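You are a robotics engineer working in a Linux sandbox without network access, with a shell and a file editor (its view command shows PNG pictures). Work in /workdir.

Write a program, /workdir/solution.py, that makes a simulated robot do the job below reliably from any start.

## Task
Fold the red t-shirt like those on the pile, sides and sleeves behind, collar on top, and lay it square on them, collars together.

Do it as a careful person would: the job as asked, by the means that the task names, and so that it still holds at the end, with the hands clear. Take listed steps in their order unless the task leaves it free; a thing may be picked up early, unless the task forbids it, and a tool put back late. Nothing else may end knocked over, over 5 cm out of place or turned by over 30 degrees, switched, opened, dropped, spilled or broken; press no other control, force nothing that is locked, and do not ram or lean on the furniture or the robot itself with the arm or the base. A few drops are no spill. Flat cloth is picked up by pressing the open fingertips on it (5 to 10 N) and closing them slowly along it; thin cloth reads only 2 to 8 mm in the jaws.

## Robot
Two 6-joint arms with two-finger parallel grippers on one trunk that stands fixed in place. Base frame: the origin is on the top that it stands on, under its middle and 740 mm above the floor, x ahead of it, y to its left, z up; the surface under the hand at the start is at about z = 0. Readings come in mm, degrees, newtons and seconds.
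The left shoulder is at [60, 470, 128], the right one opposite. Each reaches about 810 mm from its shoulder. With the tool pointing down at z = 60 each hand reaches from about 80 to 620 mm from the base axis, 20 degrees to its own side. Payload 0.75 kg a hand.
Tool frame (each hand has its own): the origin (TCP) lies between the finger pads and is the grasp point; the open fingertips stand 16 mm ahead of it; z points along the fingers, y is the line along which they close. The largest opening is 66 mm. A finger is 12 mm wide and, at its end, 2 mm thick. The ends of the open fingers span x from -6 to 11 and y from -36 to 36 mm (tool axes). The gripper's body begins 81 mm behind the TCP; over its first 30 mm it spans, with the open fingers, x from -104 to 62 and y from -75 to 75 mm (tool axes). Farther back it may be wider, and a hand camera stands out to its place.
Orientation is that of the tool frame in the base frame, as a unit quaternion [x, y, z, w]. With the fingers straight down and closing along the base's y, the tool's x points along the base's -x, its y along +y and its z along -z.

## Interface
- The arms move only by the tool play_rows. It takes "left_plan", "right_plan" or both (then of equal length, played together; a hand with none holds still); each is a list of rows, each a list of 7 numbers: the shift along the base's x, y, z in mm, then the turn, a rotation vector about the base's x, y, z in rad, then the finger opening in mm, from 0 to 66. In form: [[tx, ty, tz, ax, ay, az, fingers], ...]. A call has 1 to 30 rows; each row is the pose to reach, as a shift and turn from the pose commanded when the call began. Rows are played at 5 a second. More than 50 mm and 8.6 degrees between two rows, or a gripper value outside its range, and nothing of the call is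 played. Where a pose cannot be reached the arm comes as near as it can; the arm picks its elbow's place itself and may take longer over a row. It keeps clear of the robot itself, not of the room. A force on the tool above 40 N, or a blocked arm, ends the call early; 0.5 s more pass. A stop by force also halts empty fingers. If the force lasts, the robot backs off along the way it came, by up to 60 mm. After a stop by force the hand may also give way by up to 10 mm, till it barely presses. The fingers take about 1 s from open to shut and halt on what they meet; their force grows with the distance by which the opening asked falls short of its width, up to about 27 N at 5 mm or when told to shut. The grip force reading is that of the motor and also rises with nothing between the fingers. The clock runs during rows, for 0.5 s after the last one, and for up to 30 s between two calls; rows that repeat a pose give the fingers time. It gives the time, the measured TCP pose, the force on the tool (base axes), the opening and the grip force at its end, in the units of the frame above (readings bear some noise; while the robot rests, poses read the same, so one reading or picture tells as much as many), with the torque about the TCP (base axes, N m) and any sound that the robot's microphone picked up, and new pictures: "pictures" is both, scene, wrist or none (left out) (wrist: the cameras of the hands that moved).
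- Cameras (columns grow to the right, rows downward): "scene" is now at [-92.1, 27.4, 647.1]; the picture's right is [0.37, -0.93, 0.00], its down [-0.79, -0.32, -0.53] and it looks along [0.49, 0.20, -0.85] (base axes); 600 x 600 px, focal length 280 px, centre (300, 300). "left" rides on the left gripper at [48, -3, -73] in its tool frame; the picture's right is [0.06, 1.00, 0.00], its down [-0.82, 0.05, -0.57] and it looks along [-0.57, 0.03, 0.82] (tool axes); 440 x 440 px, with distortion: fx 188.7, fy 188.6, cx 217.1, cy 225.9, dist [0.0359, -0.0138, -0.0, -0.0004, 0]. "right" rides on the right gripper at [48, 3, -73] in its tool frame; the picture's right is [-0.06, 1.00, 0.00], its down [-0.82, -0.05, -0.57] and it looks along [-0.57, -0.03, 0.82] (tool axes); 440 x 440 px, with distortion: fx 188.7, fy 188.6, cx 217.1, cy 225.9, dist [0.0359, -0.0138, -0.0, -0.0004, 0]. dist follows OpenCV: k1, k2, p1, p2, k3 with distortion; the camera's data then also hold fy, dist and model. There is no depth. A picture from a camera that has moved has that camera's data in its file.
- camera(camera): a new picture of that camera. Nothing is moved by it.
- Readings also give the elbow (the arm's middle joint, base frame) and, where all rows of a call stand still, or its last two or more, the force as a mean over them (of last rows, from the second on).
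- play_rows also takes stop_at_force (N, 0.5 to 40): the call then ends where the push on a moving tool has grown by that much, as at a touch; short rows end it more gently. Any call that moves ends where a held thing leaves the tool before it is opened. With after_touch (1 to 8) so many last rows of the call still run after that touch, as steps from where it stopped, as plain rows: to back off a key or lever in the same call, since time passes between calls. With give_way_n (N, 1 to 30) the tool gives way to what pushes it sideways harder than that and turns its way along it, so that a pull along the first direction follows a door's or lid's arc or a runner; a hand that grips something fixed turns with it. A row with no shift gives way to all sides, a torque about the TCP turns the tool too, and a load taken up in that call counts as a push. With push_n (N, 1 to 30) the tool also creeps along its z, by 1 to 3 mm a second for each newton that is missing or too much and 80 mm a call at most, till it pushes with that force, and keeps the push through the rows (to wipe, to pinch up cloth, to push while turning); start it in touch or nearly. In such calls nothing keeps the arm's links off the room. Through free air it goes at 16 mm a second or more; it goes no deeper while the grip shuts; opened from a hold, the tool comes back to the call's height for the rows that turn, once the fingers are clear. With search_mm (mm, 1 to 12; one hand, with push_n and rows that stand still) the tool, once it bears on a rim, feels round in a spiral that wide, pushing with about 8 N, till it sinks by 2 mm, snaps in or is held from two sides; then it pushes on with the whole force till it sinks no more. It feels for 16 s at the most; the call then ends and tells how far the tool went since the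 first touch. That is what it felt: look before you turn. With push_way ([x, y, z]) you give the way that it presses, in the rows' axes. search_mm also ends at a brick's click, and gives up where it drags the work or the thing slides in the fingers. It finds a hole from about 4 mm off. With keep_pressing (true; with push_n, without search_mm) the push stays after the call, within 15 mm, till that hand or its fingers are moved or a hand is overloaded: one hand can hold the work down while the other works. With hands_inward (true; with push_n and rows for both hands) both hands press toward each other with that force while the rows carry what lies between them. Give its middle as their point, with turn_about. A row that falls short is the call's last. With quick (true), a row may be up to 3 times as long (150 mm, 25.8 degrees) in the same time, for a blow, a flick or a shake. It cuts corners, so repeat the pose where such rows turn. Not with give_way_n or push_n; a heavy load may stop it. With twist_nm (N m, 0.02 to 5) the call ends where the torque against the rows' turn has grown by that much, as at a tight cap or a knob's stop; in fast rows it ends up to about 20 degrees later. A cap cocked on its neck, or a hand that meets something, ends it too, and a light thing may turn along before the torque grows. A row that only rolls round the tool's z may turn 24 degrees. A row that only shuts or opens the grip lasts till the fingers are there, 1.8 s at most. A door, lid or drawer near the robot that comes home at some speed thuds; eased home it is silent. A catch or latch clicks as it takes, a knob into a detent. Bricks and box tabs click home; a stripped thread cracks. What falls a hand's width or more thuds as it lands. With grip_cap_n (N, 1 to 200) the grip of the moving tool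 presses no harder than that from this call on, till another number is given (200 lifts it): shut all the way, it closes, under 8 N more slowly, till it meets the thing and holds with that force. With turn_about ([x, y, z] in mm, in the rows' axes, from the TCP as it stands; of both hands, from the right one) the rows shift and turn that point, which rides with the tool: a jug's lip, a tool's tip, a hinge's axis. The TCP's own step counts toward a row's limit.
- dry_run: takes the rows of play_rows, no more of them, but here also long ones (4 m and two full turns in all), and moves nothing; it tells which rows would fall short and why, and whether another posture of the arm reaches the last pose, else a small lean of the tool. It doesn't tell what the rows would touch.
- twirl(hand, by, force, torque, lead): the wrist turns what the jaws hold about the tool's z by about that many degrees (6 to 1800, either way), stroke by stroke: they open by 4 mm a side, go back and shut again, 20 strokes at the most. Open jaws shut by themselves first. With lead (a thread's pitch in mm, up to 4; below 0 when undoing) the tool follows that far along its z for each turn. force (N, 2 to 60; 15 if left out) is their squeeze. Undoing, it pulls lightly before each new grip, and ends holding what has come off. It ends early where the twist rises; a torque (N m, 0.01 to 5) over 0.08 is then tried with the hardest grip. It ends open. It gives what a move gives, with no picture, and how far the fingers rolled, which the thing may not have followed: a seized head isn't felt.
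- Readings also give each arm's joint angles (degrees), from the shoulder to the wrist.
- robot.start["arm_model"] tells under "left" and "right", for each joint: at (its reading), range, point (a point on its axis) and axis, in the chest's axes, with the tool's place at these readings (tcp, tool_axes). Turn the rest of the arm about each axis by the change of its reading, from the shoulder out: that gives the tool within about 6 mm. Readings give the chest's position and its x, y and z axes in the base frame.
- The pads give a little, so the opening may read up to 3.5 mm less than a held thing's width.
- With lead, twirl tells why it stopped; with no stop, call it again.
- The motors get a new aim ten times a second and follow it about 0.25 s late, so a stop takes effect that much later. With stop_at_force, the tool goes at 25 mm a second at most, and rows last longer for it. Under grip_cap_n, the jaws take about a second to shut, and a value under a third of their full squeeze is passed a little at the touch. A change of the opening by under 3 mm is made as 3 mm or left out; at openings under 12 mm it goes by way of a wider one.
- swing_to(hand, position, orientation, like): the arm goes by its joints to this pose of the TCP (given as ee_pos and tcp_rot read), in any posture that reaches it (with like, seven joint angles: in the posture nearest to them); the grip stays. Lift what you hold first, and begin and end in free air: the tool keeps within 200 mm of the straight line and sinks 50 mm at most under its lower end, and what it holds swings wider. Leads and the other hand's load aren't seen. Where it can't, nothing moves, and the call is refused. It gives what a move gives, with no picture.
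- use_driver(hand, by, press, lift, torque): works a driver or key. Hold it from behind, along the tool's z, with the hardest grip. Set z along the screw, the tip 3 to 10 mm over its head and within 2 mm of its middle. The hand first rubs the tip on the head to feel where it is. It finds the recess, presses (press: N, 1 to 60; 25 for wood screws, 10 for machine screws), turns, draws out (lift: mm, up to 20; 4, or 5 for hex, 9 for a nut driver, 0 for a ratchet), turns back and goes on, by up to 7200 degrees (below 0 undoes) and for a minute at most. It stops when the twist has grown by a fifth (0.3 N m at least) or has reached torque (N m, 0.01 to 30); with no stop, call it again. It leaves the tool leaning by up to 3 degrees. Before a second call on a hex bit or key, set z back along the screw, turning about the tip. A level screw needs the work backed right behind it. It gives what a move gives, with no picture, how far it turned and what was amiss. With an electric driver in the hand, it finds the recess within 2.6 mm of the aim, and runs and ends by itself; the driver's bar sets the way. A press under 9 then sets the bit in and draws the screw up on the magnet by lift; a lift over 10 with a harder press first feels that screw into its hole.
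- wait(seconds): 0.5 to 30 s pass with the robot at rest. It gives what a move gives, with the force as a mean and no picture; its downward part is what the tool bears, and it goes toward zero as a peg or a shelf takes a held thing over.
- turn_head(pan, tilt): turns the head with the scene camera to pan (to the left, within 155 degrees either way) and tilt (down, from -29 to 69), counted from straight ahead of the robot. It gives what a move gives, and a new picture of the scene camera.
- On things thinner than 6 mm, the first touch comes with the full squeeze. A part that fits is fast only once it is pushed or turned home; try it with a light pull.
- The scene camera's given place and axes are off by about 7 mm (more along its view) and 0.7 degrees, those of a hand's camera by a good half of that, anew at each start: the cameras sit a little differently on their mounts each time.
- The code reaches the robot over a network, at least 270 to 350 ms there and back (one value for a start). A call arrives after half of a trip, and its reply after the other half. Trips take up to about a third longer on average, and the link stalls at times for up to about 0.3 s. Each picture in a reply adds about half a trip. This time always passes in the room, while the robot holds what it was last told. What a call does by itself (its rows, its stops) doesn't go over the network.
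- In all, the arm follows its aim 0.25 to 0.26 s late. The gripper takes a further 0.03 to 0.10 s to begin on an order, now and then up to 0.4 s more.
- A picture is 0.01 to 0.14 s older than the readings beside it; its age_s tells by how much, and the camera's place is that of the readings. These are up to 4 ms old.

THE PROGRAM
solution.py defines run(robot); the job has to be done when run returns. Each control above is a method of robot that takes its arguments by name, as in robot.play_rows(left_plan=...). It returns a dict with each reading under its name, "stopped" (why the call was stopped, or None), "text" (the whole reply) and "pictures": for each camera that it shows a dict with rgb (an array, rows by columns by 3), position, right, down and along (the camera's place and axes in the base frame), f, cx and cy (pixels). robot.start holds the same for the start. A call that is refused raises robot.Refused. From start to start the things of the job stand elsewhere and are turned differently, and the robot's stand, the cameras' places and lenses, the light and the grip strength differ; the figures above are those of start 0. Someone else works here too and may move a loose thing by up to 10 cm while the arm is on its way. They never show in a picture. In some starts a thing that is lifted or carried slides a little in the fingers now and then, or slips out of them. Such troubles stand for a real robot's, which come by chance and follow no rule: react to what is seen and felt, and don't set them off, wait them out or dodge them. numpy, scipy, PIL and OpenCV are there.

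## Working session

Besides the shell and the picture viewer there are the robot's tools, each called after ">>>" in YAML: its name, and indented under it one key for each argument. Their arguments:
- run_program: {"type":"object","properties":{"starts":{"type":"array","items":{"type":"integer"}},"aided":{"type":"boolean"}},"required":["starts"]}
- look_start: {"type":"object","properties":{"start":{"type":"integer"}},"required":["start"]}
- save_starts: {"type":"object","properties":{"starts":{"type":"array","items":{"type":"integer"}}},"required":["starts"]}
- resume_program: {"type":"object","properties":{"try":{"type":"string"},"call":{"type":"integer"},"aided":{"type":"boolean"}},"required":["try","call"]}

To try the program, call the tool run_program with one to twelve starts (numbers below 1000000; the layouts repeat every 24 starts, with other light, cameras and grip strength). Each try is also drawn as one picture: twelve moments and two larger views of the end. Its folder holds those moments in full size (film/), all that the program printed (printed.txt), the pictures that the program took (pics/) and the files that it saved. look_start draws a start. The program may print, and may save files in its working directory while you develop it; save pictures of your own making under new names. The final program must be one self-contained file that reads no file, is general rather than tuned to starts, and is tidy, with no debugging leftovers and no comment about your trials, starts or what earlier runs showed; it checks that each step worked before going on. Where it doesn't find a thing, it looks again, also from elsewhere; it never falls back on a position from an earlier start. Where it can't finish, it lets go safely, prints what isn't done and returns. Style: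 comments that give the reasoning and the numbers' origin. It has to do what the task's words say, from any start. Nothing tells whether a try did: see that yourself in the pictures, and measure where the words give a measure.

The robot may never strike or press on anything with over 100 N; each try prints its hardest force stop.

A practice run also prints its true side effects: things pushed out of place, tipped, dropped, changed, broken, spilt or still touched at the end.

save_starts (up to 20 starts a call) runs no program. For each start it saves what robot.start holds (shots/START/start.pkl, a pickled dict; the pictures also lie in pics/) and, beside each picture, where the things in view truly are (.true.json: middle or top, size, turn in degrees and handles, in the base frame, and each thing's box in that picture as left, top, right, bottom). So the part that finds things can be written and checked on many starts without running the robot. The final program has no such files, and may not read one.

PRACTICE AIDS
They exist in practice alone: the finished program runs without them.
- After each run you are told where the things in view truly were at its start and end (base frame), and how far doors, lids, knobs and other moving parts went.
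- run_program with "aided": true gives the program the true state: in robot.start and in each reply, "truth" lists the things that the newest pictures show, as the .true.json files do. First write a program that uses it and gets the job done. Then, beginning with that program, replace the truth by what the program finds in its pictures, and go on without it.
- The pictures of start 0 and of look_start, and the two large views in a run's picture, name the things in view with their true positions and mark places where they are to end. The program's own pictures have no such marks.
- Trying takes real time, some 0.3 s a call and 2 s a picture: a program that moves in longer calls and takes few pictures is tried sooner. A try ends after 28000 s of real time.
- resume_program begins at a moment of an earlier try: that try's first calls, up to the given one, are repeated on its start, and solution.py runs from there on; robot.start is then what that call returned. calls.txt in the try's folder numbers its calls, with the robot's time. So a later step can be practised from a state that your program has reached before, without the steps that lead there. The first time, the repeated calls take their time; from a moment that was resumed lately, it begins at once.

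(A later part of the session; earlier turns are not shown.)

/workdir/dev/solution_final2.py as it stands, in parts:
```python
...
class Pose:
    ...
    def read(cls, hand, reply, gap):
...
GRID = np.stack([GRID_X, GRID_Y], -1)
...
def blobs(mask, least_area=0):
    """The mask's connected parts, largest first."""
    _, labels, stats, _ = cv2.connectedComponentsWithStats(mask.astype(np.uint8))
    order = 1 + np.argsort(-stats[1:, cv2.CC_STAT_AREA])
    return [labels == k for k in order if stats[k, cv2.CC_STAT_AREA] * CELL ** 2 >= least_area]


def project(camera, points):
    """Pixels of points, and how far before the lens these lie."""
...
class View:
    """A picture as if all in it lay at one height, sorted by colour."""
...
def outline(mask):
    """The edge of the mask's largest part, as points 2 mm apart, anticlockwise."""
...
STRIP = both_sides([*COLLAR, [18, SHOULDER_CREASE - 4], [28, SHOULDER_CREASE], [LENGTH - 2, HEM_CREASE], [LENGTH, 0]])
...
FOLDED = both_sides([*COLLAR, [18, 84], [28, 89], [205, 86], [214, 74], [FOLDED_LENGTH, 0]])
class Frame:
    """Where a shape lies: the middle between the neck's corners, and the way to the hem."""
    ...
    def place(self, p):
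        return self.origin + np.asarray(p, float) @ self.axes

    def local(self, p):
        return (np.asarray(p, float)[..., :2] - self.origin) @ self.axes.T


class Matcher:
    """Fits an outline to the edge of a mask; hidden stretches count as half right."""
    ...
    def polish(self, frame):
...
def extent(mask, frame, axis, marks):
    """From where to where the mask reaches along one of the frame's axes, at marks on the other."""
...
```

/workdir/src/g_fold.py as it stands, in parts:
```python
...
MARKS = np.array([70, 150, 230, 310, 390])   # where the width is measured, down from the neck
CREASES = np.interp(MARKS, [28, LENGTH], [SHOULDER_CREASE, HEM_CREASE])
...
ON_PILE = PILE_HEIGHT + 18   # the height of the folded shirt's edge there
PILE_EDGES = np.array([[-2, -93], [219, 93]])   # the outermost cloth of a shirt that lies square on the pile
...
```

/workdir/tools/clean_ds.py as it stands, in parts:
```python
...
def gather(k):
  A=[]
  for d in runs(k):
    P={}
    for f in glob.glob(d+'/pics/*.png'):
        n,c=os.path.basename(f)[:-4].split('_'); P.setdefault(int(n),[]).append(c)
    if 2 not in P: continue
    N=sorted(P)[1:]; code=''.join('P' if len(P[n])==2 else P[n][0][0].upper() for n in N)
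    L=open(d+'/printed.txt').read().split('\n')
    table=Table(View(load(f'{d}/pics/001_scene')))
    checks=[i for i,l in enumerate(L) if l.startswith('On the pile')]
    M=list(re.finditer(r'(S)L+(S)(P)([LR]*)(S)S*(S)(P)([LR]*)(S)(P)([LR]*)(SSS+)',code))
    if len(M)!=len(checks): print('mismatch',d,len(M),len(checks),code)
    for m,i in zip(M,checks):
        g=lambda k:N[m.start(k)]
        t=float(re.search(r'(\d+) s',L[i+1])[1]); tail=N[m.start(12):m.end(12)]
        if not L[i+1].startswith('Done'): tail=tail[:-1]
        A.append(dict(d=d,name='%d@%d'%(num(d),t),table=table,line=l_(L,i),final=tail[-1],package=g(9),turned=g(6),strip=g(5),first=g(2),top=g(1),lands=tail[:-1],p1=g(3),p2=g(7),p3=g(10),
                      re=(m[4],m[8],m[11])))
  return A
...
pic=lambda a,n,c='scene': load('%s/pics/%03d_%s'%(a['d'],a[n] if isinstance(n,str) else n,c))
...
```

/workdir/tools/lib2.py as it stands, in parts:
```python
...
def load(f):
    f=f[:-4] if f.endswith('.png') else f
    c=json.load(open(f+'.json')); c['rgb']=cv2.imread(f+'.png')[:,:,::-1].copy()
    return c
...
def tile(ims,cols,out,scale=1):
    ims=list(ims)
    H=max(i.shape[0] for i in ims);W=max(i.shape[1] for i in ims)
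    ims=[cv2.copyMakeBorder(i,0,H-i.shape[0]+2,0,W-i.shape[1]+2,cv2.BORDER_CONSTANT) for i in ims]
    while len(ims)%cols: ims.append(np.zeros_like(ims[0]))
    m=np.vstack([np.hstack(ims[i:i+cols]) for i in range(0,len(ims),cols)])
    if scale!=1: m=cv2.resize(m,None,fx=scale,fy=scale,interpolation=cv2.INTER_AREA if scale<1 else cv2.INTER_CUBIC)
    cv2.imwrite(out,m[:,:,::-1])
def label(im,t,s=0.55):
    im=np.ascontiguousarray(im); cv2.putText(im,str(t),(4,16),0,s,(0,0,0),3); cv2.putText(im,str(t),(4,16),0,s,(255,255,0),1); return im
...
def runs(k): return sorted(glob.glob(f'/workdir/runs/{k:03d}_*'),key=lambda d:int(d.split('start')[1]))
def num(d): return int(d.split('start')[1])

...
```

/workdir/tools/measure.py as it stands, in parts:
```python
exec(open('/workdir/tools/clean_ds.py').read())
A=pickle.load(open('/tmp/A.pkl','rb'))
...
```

View /workdir/out/a.png

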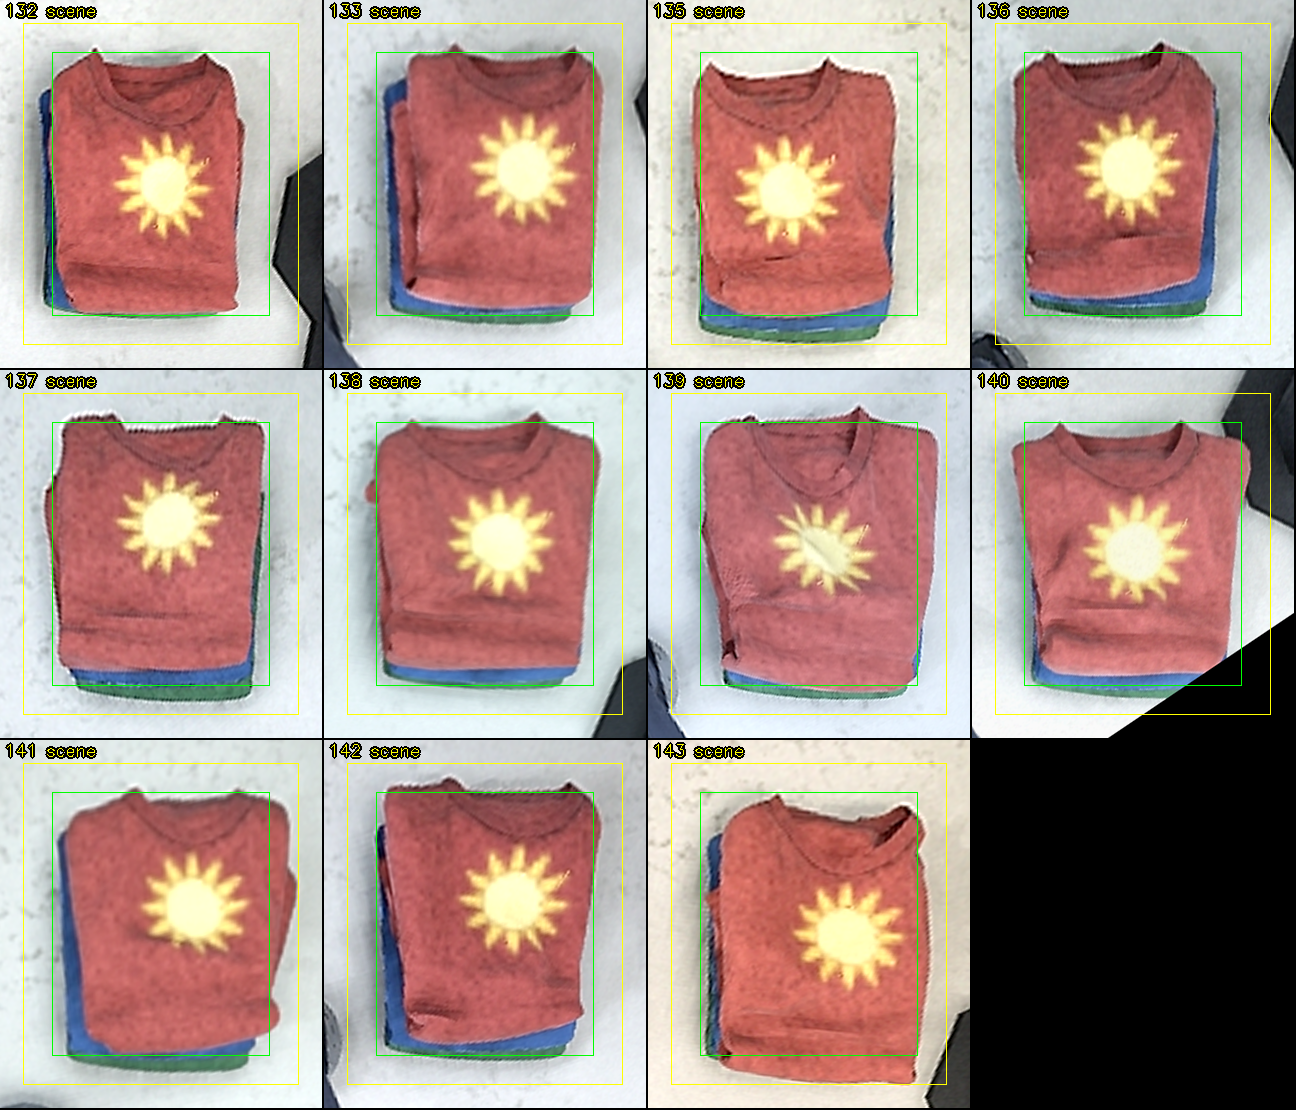

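View /workdir/runs/027_start141/film.png

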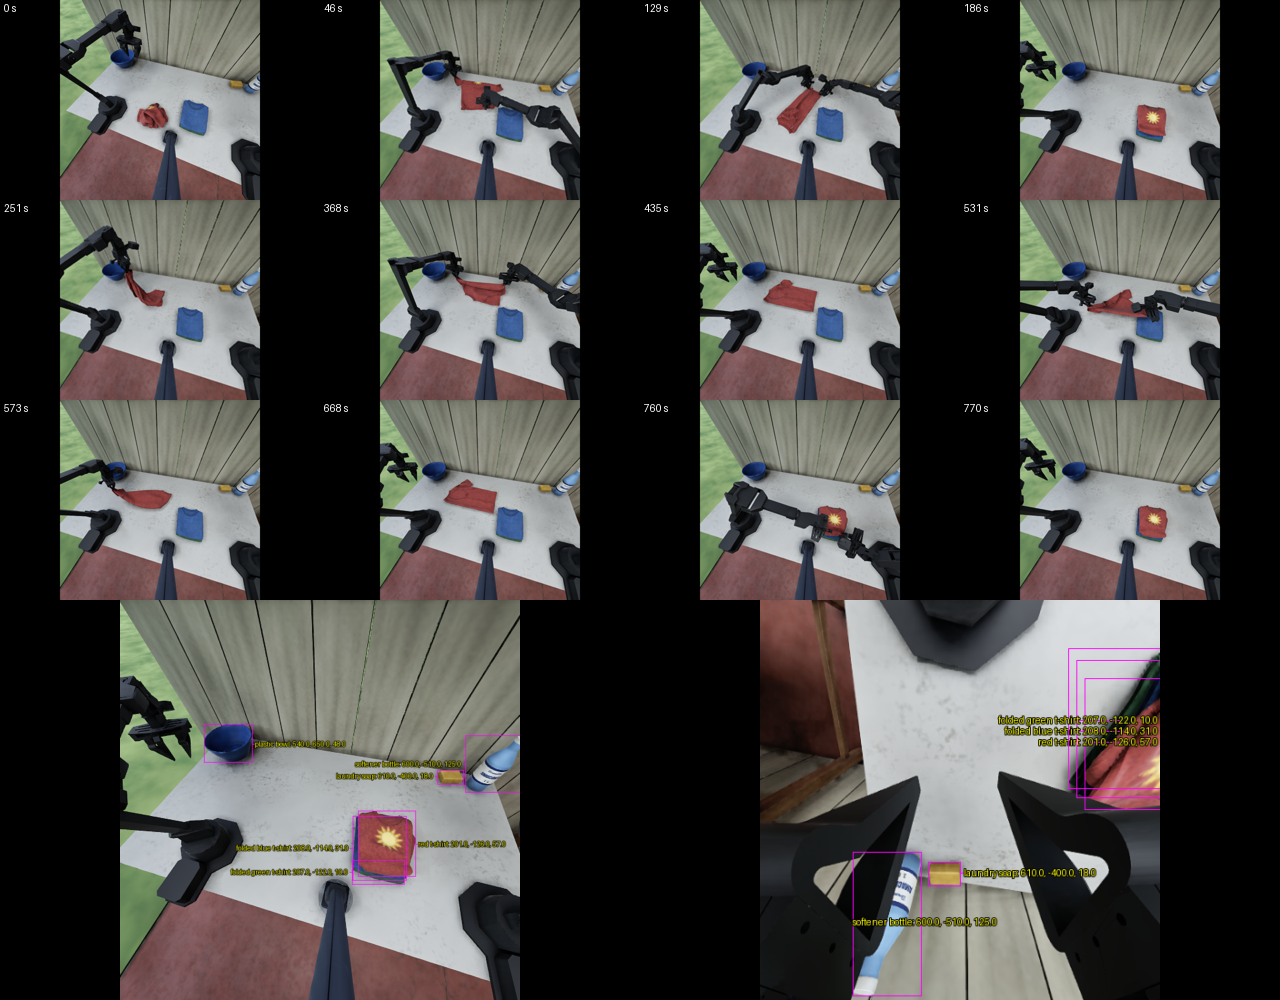

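```bash
cd /workdir && cat > tools/stick.py <<'E'
exec(open('/workdir/tools/lib2.py').read())
T={132:([58,-218],-80),141:([208,-114],-88),143:([105,-201],-69),135:([213,-150],-81)}
ims=[]
for d in runs(27):
    k=num(d)
    if k not in T: continue
    pc,yaw=T[k]; f=Frame(pc,yaw+270)
    c=load(sorted(glob.glob(d+'/pics/*_right.json'))[-1][:-5]); sc=1.6; h=48
    u,w=np.meshgrid(np.arange(-160,160,1/sc),np.arange(0,150,1/sc),indexing='ij')
    P=f.place(np.stack([u,w],-1)); px=project(c,np.dstack([P,np.full(u.shape,h)]))[0].astype(np.float32)
    im=cv2.remap(c['rgb'],px[...,0],px[...,1],cv2.INTER_CUBIC).astype(float); im=np.clip((im/np.percentile(im,97))**0.9*250,0,255).astype(np.uint8)
    red=(im[...,0]>1.35*im[...,1].astype(float))&(im[...,0]>1.25*im[...,2].astype(float))
    print(k,'right edge by row',{int(y):int(round(np.nonzero(red[int((y+160)*sc)])[0].max()/sc)) for y in range(-100,111,15) if red[int((y+160)*sc)].any()})
    for x in range(50,150,10): im[::4,int(x*sc)]=(0,0,0)
    ims.append(label(im,'%d, lines 10 mm'%k))
tile(ims,4,'/workdir/out/a.png')
E
python3 tools/stick.py; grep -n -i -E "force|stop|block" runs/027_start135/calls.txt | head; grep -n -i -E "left the|slip|thud|leaves" runs/027_*/calls.txt | head; head -3 runs/027_start135/calls.txt; awk '$0 ~ /2[78][0-9]\.[0-9]/' runs/027_start135/calls.txt | cut -c1-200 | head -20
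```

```text
132 right edge by row {-100: 78, -85: 78, -70: 78, -55: 91, -40: 89, -25: 88, -10: 85, 5: 82, 20: 79, 35: 77, 50: 74, 65: 72, 80: 71, 95: 70, 110: 62}
135 right edge by row {-100: 64, -85: 94, -70: 97, -55: 94, -40: 92, -25: 91, -10: 89, 5: 86, 20: 84, 35: 83, 50: 84, 65: 84, 80: 83, 95: 83, 110: 75}
141 right edge by row {-100: 74, -85: 89, -70: 87, -55: 89, -40: 95, -25: 100, -10: 98, 5: 94, 20: 90, 35: 85, 50: 80, 65: 70, 80: 73, 95: 70, 110: 68}
143 right edge by row {-100: 71, -85: 69, -70: 69, -55: 72, -40: 75, -25: 78, -10: 79, 5: 79, 20: 79, 35: 78, 50: 81, 65: 84, 80: 82, 95: 79, 110: 67}
1 1.4 s turn_head
2 3.3 s play_rows
3 6.5 s play_rows
83 270.6 s play_rows
84 273.8 s play_rows
85 276.1 s play_rows
86 278.2 s play_rows
87 282.1 s play_rows
88 286.1 s play_rows
89 287.5 s play_rows
90 289.2 s play_rows
```

View /workdir/out/a.png

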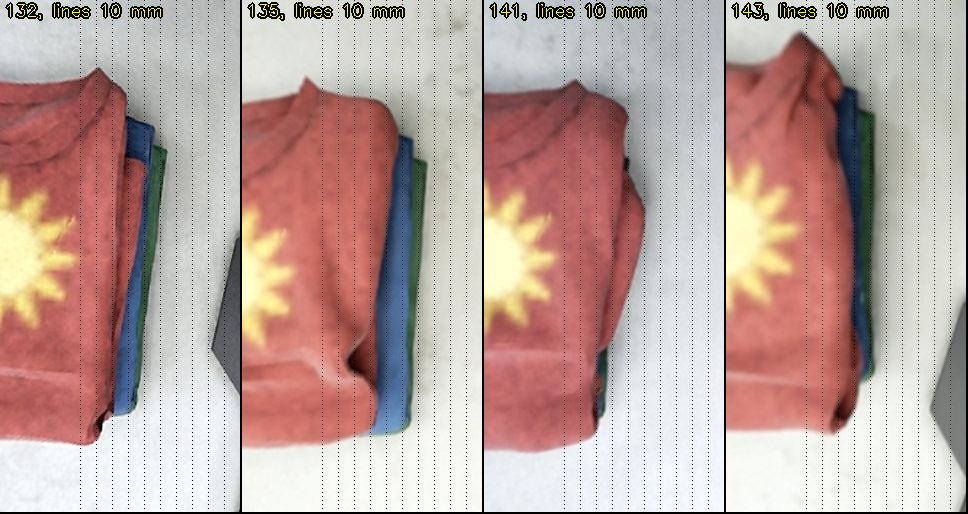

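View /workdir/runs/027_start134/film.png

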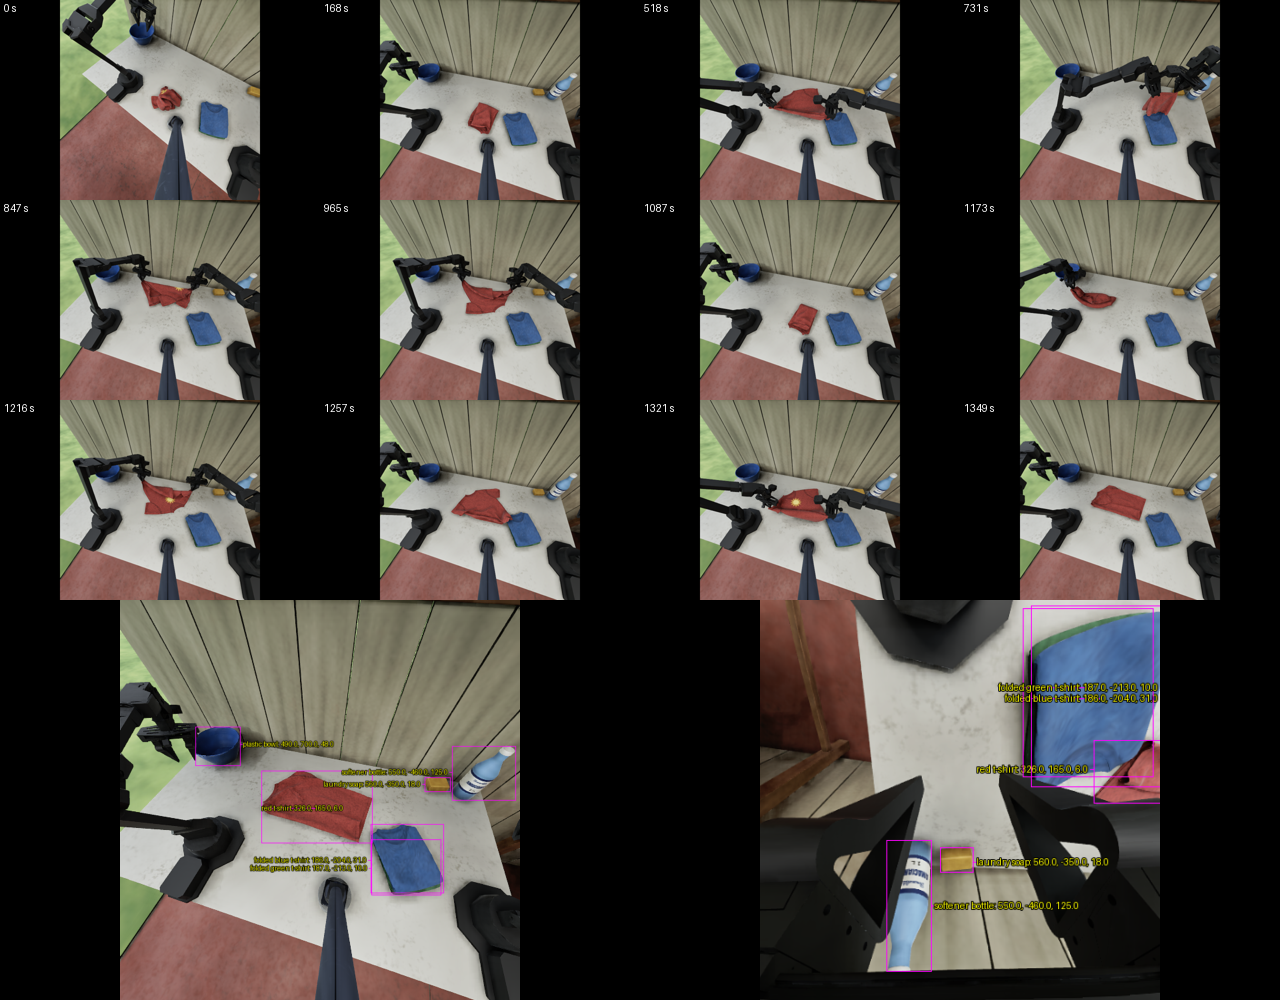

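```bash
cd /workdir; python3 - <<'E'
import glob,os,re,time,collections
R=collections.defaultdict(list)
for d in sorted(glob.glob('runs/0*')):
    k=d[5:8]
    try: t=float(open(d+'/calls.txt').read().strip().split('\n')[-1].split()[1])
    except Exception: continue
    P=sorted(glob.glob(d+'/pics/*.png')); m=[os.path.getmtime(p) for p in P] or [0]
    R[k].append((t,min(m),max(m),os.path.getmtime(d+'/printed.txt') if os.path.exists(d+'/printed.txt') else 0))
f=lambda x:time.strftime('%H:%M',time.gmtime(x))
for k,v in R.items(): print(k,len(v),'longest',max(a[0] for a in v),'sum',round(sum(a[0] for a in v)),'first pic',f(min(a[1] for a in v)),'last',f(max(a[3] for a in v)))
for a in sorted(R['027']): print(a[0],f(a[1]),f(a[2]),f(a[3]))
E
ls -la --time-style=+%H:%M dev | head -40
```

```text
005 1 longest 17.1 sum 17 first pic 00:00 last 19:53
006 6 longest 15.6 sum 88 first pic 00:00 last 19:59
007 11 longest 39.8 sum 247 first pic 00:00 last 20:11
008 12 longest 130.9 sum 757 first pic 00:00 last 20:47
009 1 longest 12.4 sum 12 first pic 00:00 last 21:12
010 12 longest 146.3 sum 1398 first pic 00:00 last 21:40
011 12 longest 202.2 sum 1537 first pic 00:00 last 22:35
012 12 longest 188.0 sum 1827 first pic 00:00 last 23:29
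013 1 longest 181.3 sum 181 first pic 00:00 last 00:00
014 12 longest 381.3 sum 3060 first pic 00:00 last 01:20
015 12 longest 404.2 sum 4818 first pic 00:00 last 03:04
016 12 longest 406.6 sum 4827 first pic 00:00 last 05:11
017 12 longest 238.9 sum 2079 first pic 00:00 last 06:14
022 12 longest 235.7 sum 2261 first pic 00:00 last 07:29
023 12 longest 231.9 sum 2334 first pic 00:00 last 08:14
024 12 longest 266.7 sum 2656 first pic 00:00 last 09:32
025 11 longest 1568.7 sum 8014 first pic 00:00 last 12:47
026 12 longest 220.8 sum 2392 first pic 00:00 last 13:46
027 12 longest 1348.3 sum 8896 first pic 00:00 last 16:47
186.7 00:00 00:00 14:21
191.9 00:00 00:00 14:19
204.5 00:00 00:00 14:22
362.9 00:00 00:00 14:43
691.5 00:00 00:00 15:33
770.0 00:00 00:00 15:38
845.5 00:00 00:00 15:47
973.4 00:00 00:00 16:06
998.3 00:00 00:00 16:18
1087.4 00:00 00:00 16:24
1235.3 00:00 00:00 16:46
1348.3 00:00 00:00 16:47
total 53972
drwxr-xr-x 16 agent agent     4096 13:49 .
drwxr-xr-x 11 agent agent     4096 20:32 ..
-rw-r--r--  1 agent agent     1797 19:51 base0.py
-rw-r--r--  1 agent agent     4725 19:56 base1.py
-rw-r--r--  1 agent agent  7402804 03:27 ds_11.pkl
-rw-r--r--  1 agent agent  6013187 03:26 ds_12.pkl
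-rw-r--r--  1 agent agent 15606669 03:27 ds_14.pkl
-rw-r--r--  1 agent agent 25977209 03:27 ds_15.pkl
-rw-r--r--  1 agent agent      805 19:51 exp1.py
-rw-r--r--  1 agent agent     1037 19:56 exp2.py
-rw-r--r--  1 agent agent     4609 20:05 exp3.py
-rw-r--r--  1 agent agent    74050 09:44 solution_final1.py
-rw-r--r--  1 agent agent    77553 13:49 solution_final2.py
drwxr-xr-x  2 agent agent     4096 21:04 src_008
drwxr-xr-x  2 agent agent     4096 21:59 src_010
drwxr-xr-x  2 agent agent     4096 22:41 src_011
drwxr-xr-x  2 agent agent     4096 23:30 src_012
drwxr-xr-x  2 agent agent     4096 01:22 src_014
drwxr-xr-x  2 agent agent     4096 01:47 src_015
drwxr-xr-x  2 agent agent     4096 03:40 src_016
drwxr-xr-x  2 agent agent     4096 05:27 src_017
drwxr-xr-x  2 agent agent     4096 06:50 src_022
drwxr-xr-x  2 agent agent     4096 08:42 src_023
drwxr-xr-x  2 agent agent     4096 09:33 src_024
drwxr-xr-x  2 agent agent     4096 13:47 src_026
drwxr-xr-x  2 agent agent     4096 09:44 src_final1
drwxr-xr-x  2 agent agent     4096 13:49 src_final2
-rw-r--r--  1 agent agent     1839 20:05 vis1.py
```

```bash
cd /workdir && python3 - <<'E'
p='tools/clean_ds.py'; s=open(p).read()
s=s.replace("""(S)L+(S)(P)([LR]*)(S)S*(S)(P)([LR]*)(S)(P)([LR]*)(SSS+)'""","""(S)L+(S)(P)([LR]*)(S)S*(S)(P)([LR]*)SR(S)(P)([LR]*)(SSS+)R'""")
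s=s.replace("""        if not L[i+1].startswith('Done'): tail=tail[:-1]\n""","")
open(p,'w').write(s)
E
python3 tools/clean_ds.py 27 2>&1 | cut -c1-220
```

```text
mismatch /workdir/runs/027_start134 2 3 SSLSRSRSLLSPLSSPRSRSPRSSSSRSLSSLSRSRSRSSRSRSLSRSSSLSRSLSLSRSRSSLSRSRSRSLSPLSSPRSRSPRRSPRRSSSSSRSLSLSSLSRSLSRSRSSSSLSRSLSRSLSPLSSPRSRSPRSSSSSRSLSSLSRSLSRSSLSRSRSRSLSS
132@211   3 ('L', 'R', 'R') edges off by 21, size by 23, collar by 7 and 3 degrees; within 10.  does not lie square on the pile, and is not the s
132@536   2 ('L', 'R', 'R') edges off by 19, size by 12, collar by 3 and 6 degrees; within 9.  does not lie square on the pile, and something sticks out o
132@846   1 ('L', 'R', 'R') edges off by 10, size by 19, collar by 2 and 3 degrees; within 8.  lies folded on the pile.
133@187   1 ('L', 'R', 'RR') edges off by 10, size by 8, collar by 13 and 2 degrees; within 7.  lies folded on the pile.
134@215   2 ('L', 'R', 'R') edges off by 12, size by 23, collar by 5 and 4 degrees; within 6.  is not the size of the others.
134@772   3 ('L', 'R', 'R') edges off by 37, size by 60, collar by 5 and 3 degrees; within 27.  does not lie square on the pile, and is not the s
135@218   2 ('L', 'R', 'LRR') edges off by 20, size by 18, collar by 19 and 1 degrees; within 4.  does not lie square on the pile.
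135@692   2 ('L', 'R', 'R') edges off by 13, size by 13, collar by 19 and 2 degrees; within 9.  lies folded on the pile.
136@363   1 ('L', 'R', 'R') edges off by 15, size by 16, collar by 9 and 6 degrees; within 5.  lies folded on the pile.
137@205   3 ('L', 'R', 'R') edges off by 19, size by 36, collar by 26 and 6 degrees; within 4.  does not lie square on the pile, and is not the s
137@497   1 ('L', 'R', 'R') edges off by 20, size by 22, collar by 9 and 0 degrees; within 6.  does not lie square on the pile, and is not the s
137@1087  1 ('L', 'R', 'R') edges off by 12, size by 5, collar by 13 and 0 degrees; within 5.  lies folded on the pile.
138@200   1 ('LLL', 'R', 'R') edges off by 12, size by 4, collar by 25 and 5 degrees; within 6.  the collar does not lie open in the middle.
138@719   2 ('L', 'R', 'R') edges off by 13, size by 25, collar by 8 and 1 degrees; within 10.  is not the size of the others.
138@973   2 ('L', 'R', 'R') edges off by 16, size by 12, collar by 8 and 2 degrees; within 7.  lies folded on the pile.
139@688   3 ('L', 'R', 'R') edges off by 36, size by 43, collar by 8 and 3 degrees; within 4.  does not lie square on the pile, and is not the s
139@932   2 ('L', 'R', 'RR') edges off by 25, size by 16, collar by 1 and 2 degrees; within 5.  does not lie square on the pile.
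139@1235  2 ('L', 'R', 'RR') edges off by 15, size by 20, collar by 20 and 3 degrees; within 4.  lies folded on the pile.
140@204   2 ('L', 'R', 'R') edges off by 14, size by 16, collar by 9 and 2 degrees; within 6.  lies folded on the pile.
141@191   1 ('L', 'R', 'LR') edges off by 19, size by 15, collar by 4 and 0 degrees; within 6.  does not lie square on the pile.
141@770   1 ('L', 'R', 'R') edges off by 19, size by 9, collar by 6 and 0 degrees; within 10.  lies folded on the pile.
142@192   1 ('L', 'R', 'LR') edges off by 11, size by 5, collar by 18 and 4 degrees; within 7.  lies folded on the pile.
143@274   1 ('L', 'LRR', 'RR') edges off by 25, size by 29, collar by 11 and 1 degrees; within 5.  does not lie square on the pile, and is not the s
143@566   3 ('L', 'R', 'R') edges off by 53, size by 71, collar by 4 and 2 degrees; within 15.  does not lie square on the pile, and is not the s
143@998   1 ('L', 'R', 'LRR') edges off by 14, size by 24, collar by 19 and 2 degrees; within 8.  lies folded on the pile.
```

```bash
cd /workdir && cat > tools/signed.py <<'E'
exec(open('/workdir/tools/clean_ds.py').read())
A=pickle.load(open('/tmp/A.pkl','rb'))
def fit(a,st,shape,h,ang):
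    v=View(pic(a,st),h,a['table']); b=blobs(v.cloth)[0]; m=Matcher(b,v.known,shape); pts=GRID[b]
    f=min([m.polish(m.polish(Frame(Frame(pts.mean(0),g).place([-shape[:,0].max()/2,-40*(st=='first')]),g))) for g in ang],key=m.cost)
    return b,f
for a in A:
    v=View(pic(a,'final'),ON_PILE,a['table']); e=a['pile'].local(outline(blobs(v.cloth)[0])); off=np.array([e.min(0),e.max(0)])-PILE_EDGES
    b,f=fit(a,'turned',STRIP,8,(-36,-18,0)); w=np.diff(extent(b,f,1,MARKS))[:,0]-2*CREASES
    b,f=fit(a,'package',FOLDED,15,(-36,-18,0)); pw=np.diff(extent(b,f,1,[60,110,160]))[:,0]; pl=np.ptp(extent(b,f,0,[-53,53]).mean(0))
    print(a['name'].ljust(9),'size',np.diff(off,axis=0).ravel().round(),'top/fold',off[:,0].round(),'L/R',off[:,1].round(),'strip',w.round(),'pack',pw.round(),round(pl),'|',a['line'][:32])
E
python3 tools/signed.py; python3 tools/stages.py 134@215,134@772,143@566,139@688,137@205,143@274,132@211,138@719 package,land0,final 6 0.75
```

```text
132@211   size [14. 23.] top/fold [-10.   3.] L/R [-21.   2.] strip [-11. -12.  -5.  -3.   3.] pack [151. 147. 152.] 218 | edges off by 21, size by 23, col
132@536   size [ 10. -12.] top/fold [-15.  -5.] L/R [ -7. -19.] strip [-20. -14. -13.  -9.  -3.] pack [154. 148. 148.] 217 | edges off by 19, size by 12, col
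132@846   size [  3. -20.] top/fold [-7. -4.] L/R [ 10. -11.] strip [  1.  -8. -12.  -8.  -4.] pack [158. 155. 149.] 214 | edges off by 10, size by 19, col
133@187   size [-1. -8.] top/fold [-4. -5.] L/R [10.  3.] strip [-4. -6. -6. -3.  4.] pack [164. 162. 159.] 210 | edges off by 10, size by 8, coll
134@215   size [ 5. 23.] top/fold [-7. -1.] L/R [-12.  11.] strip [14. 17. 14.  6. -1.] pack [175. 175. 167.] 215 | edges off by 12, size by 23, col
134@772   size [ 4. 59.] top/fold [-6. -2.] L/R [-42.  16.] strip [ -2. -10. -10. -12.  -9.] pack [155. 153. 146.] 216 | edges off by 37, size by 60, col
135@218   size [-1. 18.] top/fold [3. 2.] L/R [-20.  -2.] strip [-7. -3. -2. -2.  0.] pack [151. 159. 161.] 202 | edges off by 20, size by 18, col
135@692   size [ -5. -13.] top/fold [ -8. -13.] L/R [  1. -12.] strip [-16. -13. -11.  -9.  -4.] pack [144. 144. 146.] 215 | edges off by 13, size by 13, col
136@363   size [ -7. -16.] top/fold [-1. -8.] L/R [  2. -15.] strip [-4. -4. -0. -0. -2.] pack [162. 161. 162.] 204 | edges off by 15, size by 16, col
137@205   size [ 1. 35.] top/fold [-7. -6.] L/R [-18.  17.] strip [-8. -5.  2.  4.  6.] pack [152. 158. 162.] 206 | edges off by 19, size by 36, col
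137@497   size [ 1. 20.] top/fold [1. 2.] L/R [-2. 18.] strip [ 6.  5.  8. 15. 21.] pack [169. 168. 169.] 222 | edges off by 20, size by 22, col
137@1087  size [-5. -0.] top/fold [ -7. -12.] L/R [-2. -2.] strip [-15.  -8.   6.  15.  15.] pack [163. 165. 165.] 221 | edges off by 12, size by 5, coll
138@200   size [-0. -4.] top/fold [-12. -12.] L/R [ 1. -3.] strip [-3.  1.  1.  3.  9.] pack [162. 158. 154.] 216 | edges off by 12, size by 4, coll
138@719   size [ 4. 25.] top/fold [-2.  2.] L/R [-13.  12.] strip [-9. -3.  6. 16. 16.] pack [173. 172. 167.] 218 | edges off by 13, size by 25, col
138@973   size [-7. 12.] top/fold [ -8. -15.] L/R [-15.  -3.] strip [5. 3. 7. 7. 8.] pack [164. 164. 162.] 218 | edges off by 16, size by 12, col
139@688   size [ 7. 44.] top/fold [-8. -1.] L/R [-35.   9.] strip [10.  9. 10. 15. 14.] pack [169. 169. 169.] 226 | edges off by 36, size by 43, col
139@932   size [16. 12.] top/fold [-14.   3.] L/R [-25. -13.] strip [5. 1. 1. 4. 5.] pack [164. 162. 158.] 228 | edges off by 25, size by 16, col
139@1235  size [20. 14.] top/fold [-15.   5.] L/R [-15.  -1.] strip [-2. -6. -2. -5. -6.] pack [163. 163. 157.] 228 | edges off by 15, size by 20, col
140@204   size [-9. 16.] top/fold [ -4. -13.] L/R [-12.   4.] strip [ 3. -1. -3. -3. -4.] pack [162. 159. 159.] 208 | edges off by 14, size by 16, col
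141@191   size [-13.  15.] top/fold [ -6. -19.] L/R [-3. 12.] strip [15. 11.  9.  9.  9.] pack [176. 172. 162.] 216 | edges off by 19, size by 15, col
141@770   size [2. 8.] top/fold [-5. -3.] L/R [10. 18.] strip [16. 13.  9. 15. 16.] pack [187. 177. 167.] 216 | edges off by 19, size by 9, coll
142@192   size [3. 5.] top/fold [-11.  -8.] L/R [2. 7.] strip [-6. -7. -6. -5. -1.] pack [152. 152. 151.] 219 | edges off by 11, size by 5, coll
143@274   size [24. 29.] top/fold [-19.   5.] L/R [-4. 25.] strip [-0.  5.  4.  8.  9.] pack [164. 163. 160.] 232 | edges off by 25, size by 29, col
143@566   size [16. 71.] top/fold [-5. 11.] L/R [-53.  18.] strip [ 2.  1. -0.  3. 10.] pack [167. 163. 171.] 224 | edges off by 53, size by 71, col
143@998   size [24.  4.] top/fold [-10.  14.] L/R [-2.  2.] strip [-6. -6. -4. -6. -6.] pack [156. 155. 151.] 236 | edges off by 14, size by 24, col
```

View /workdir/out/a.png

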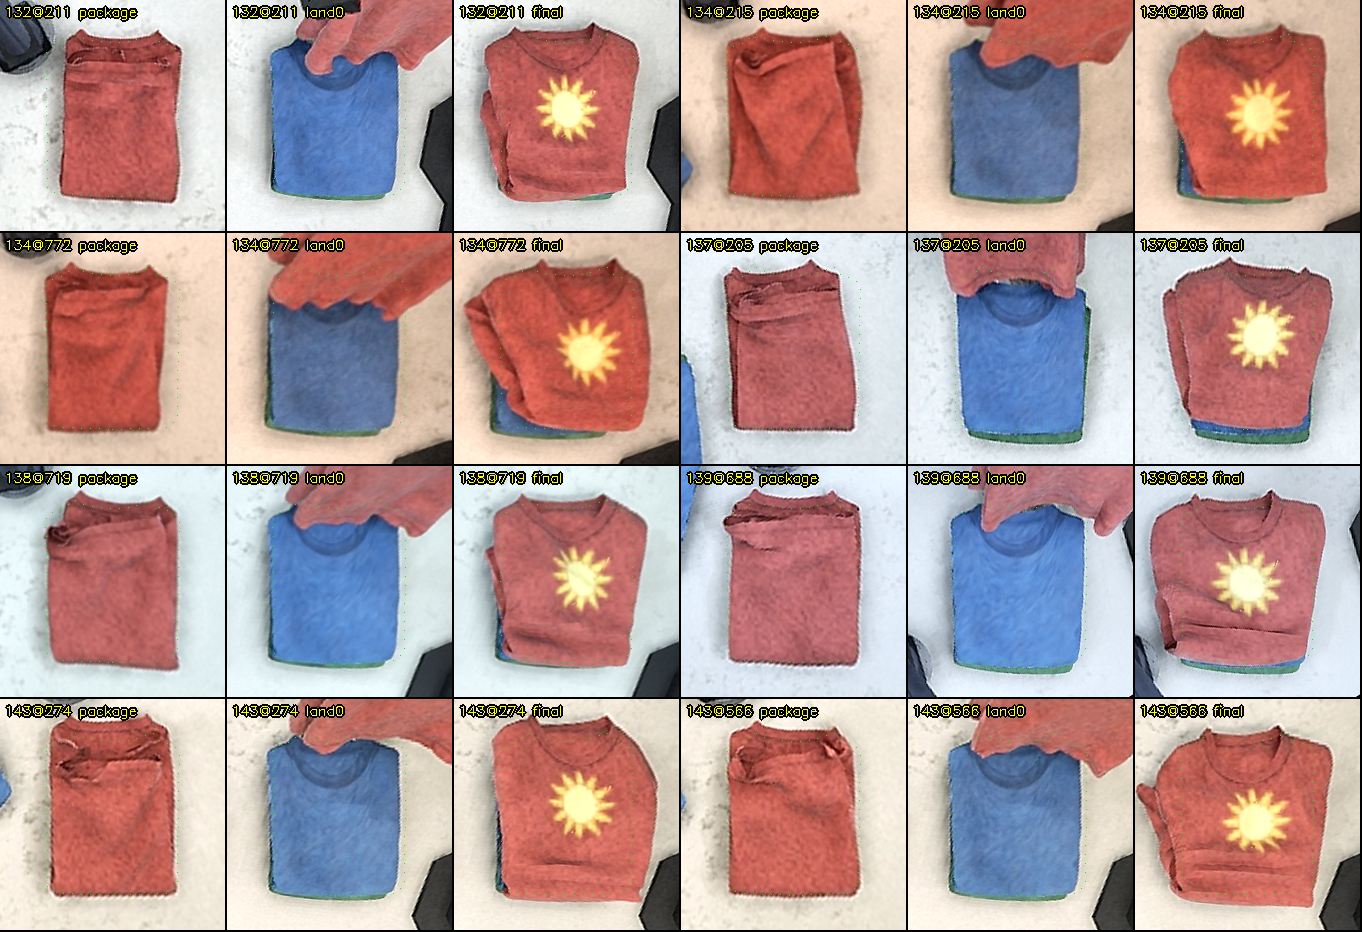

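```bash
cd /workdir && python3 tools/stages.py 132@211,134@772,143@566,139@688,137@205 package,land1,land2,land3,final 5 0.75; cp out/a.png out/b.png; python3 tools/stages.py 134@215,135@218,138@719,139@932,140@204,138@973,139@1235,132@536 land1,land2,final 6 0.75
```

```text
(no output)
```

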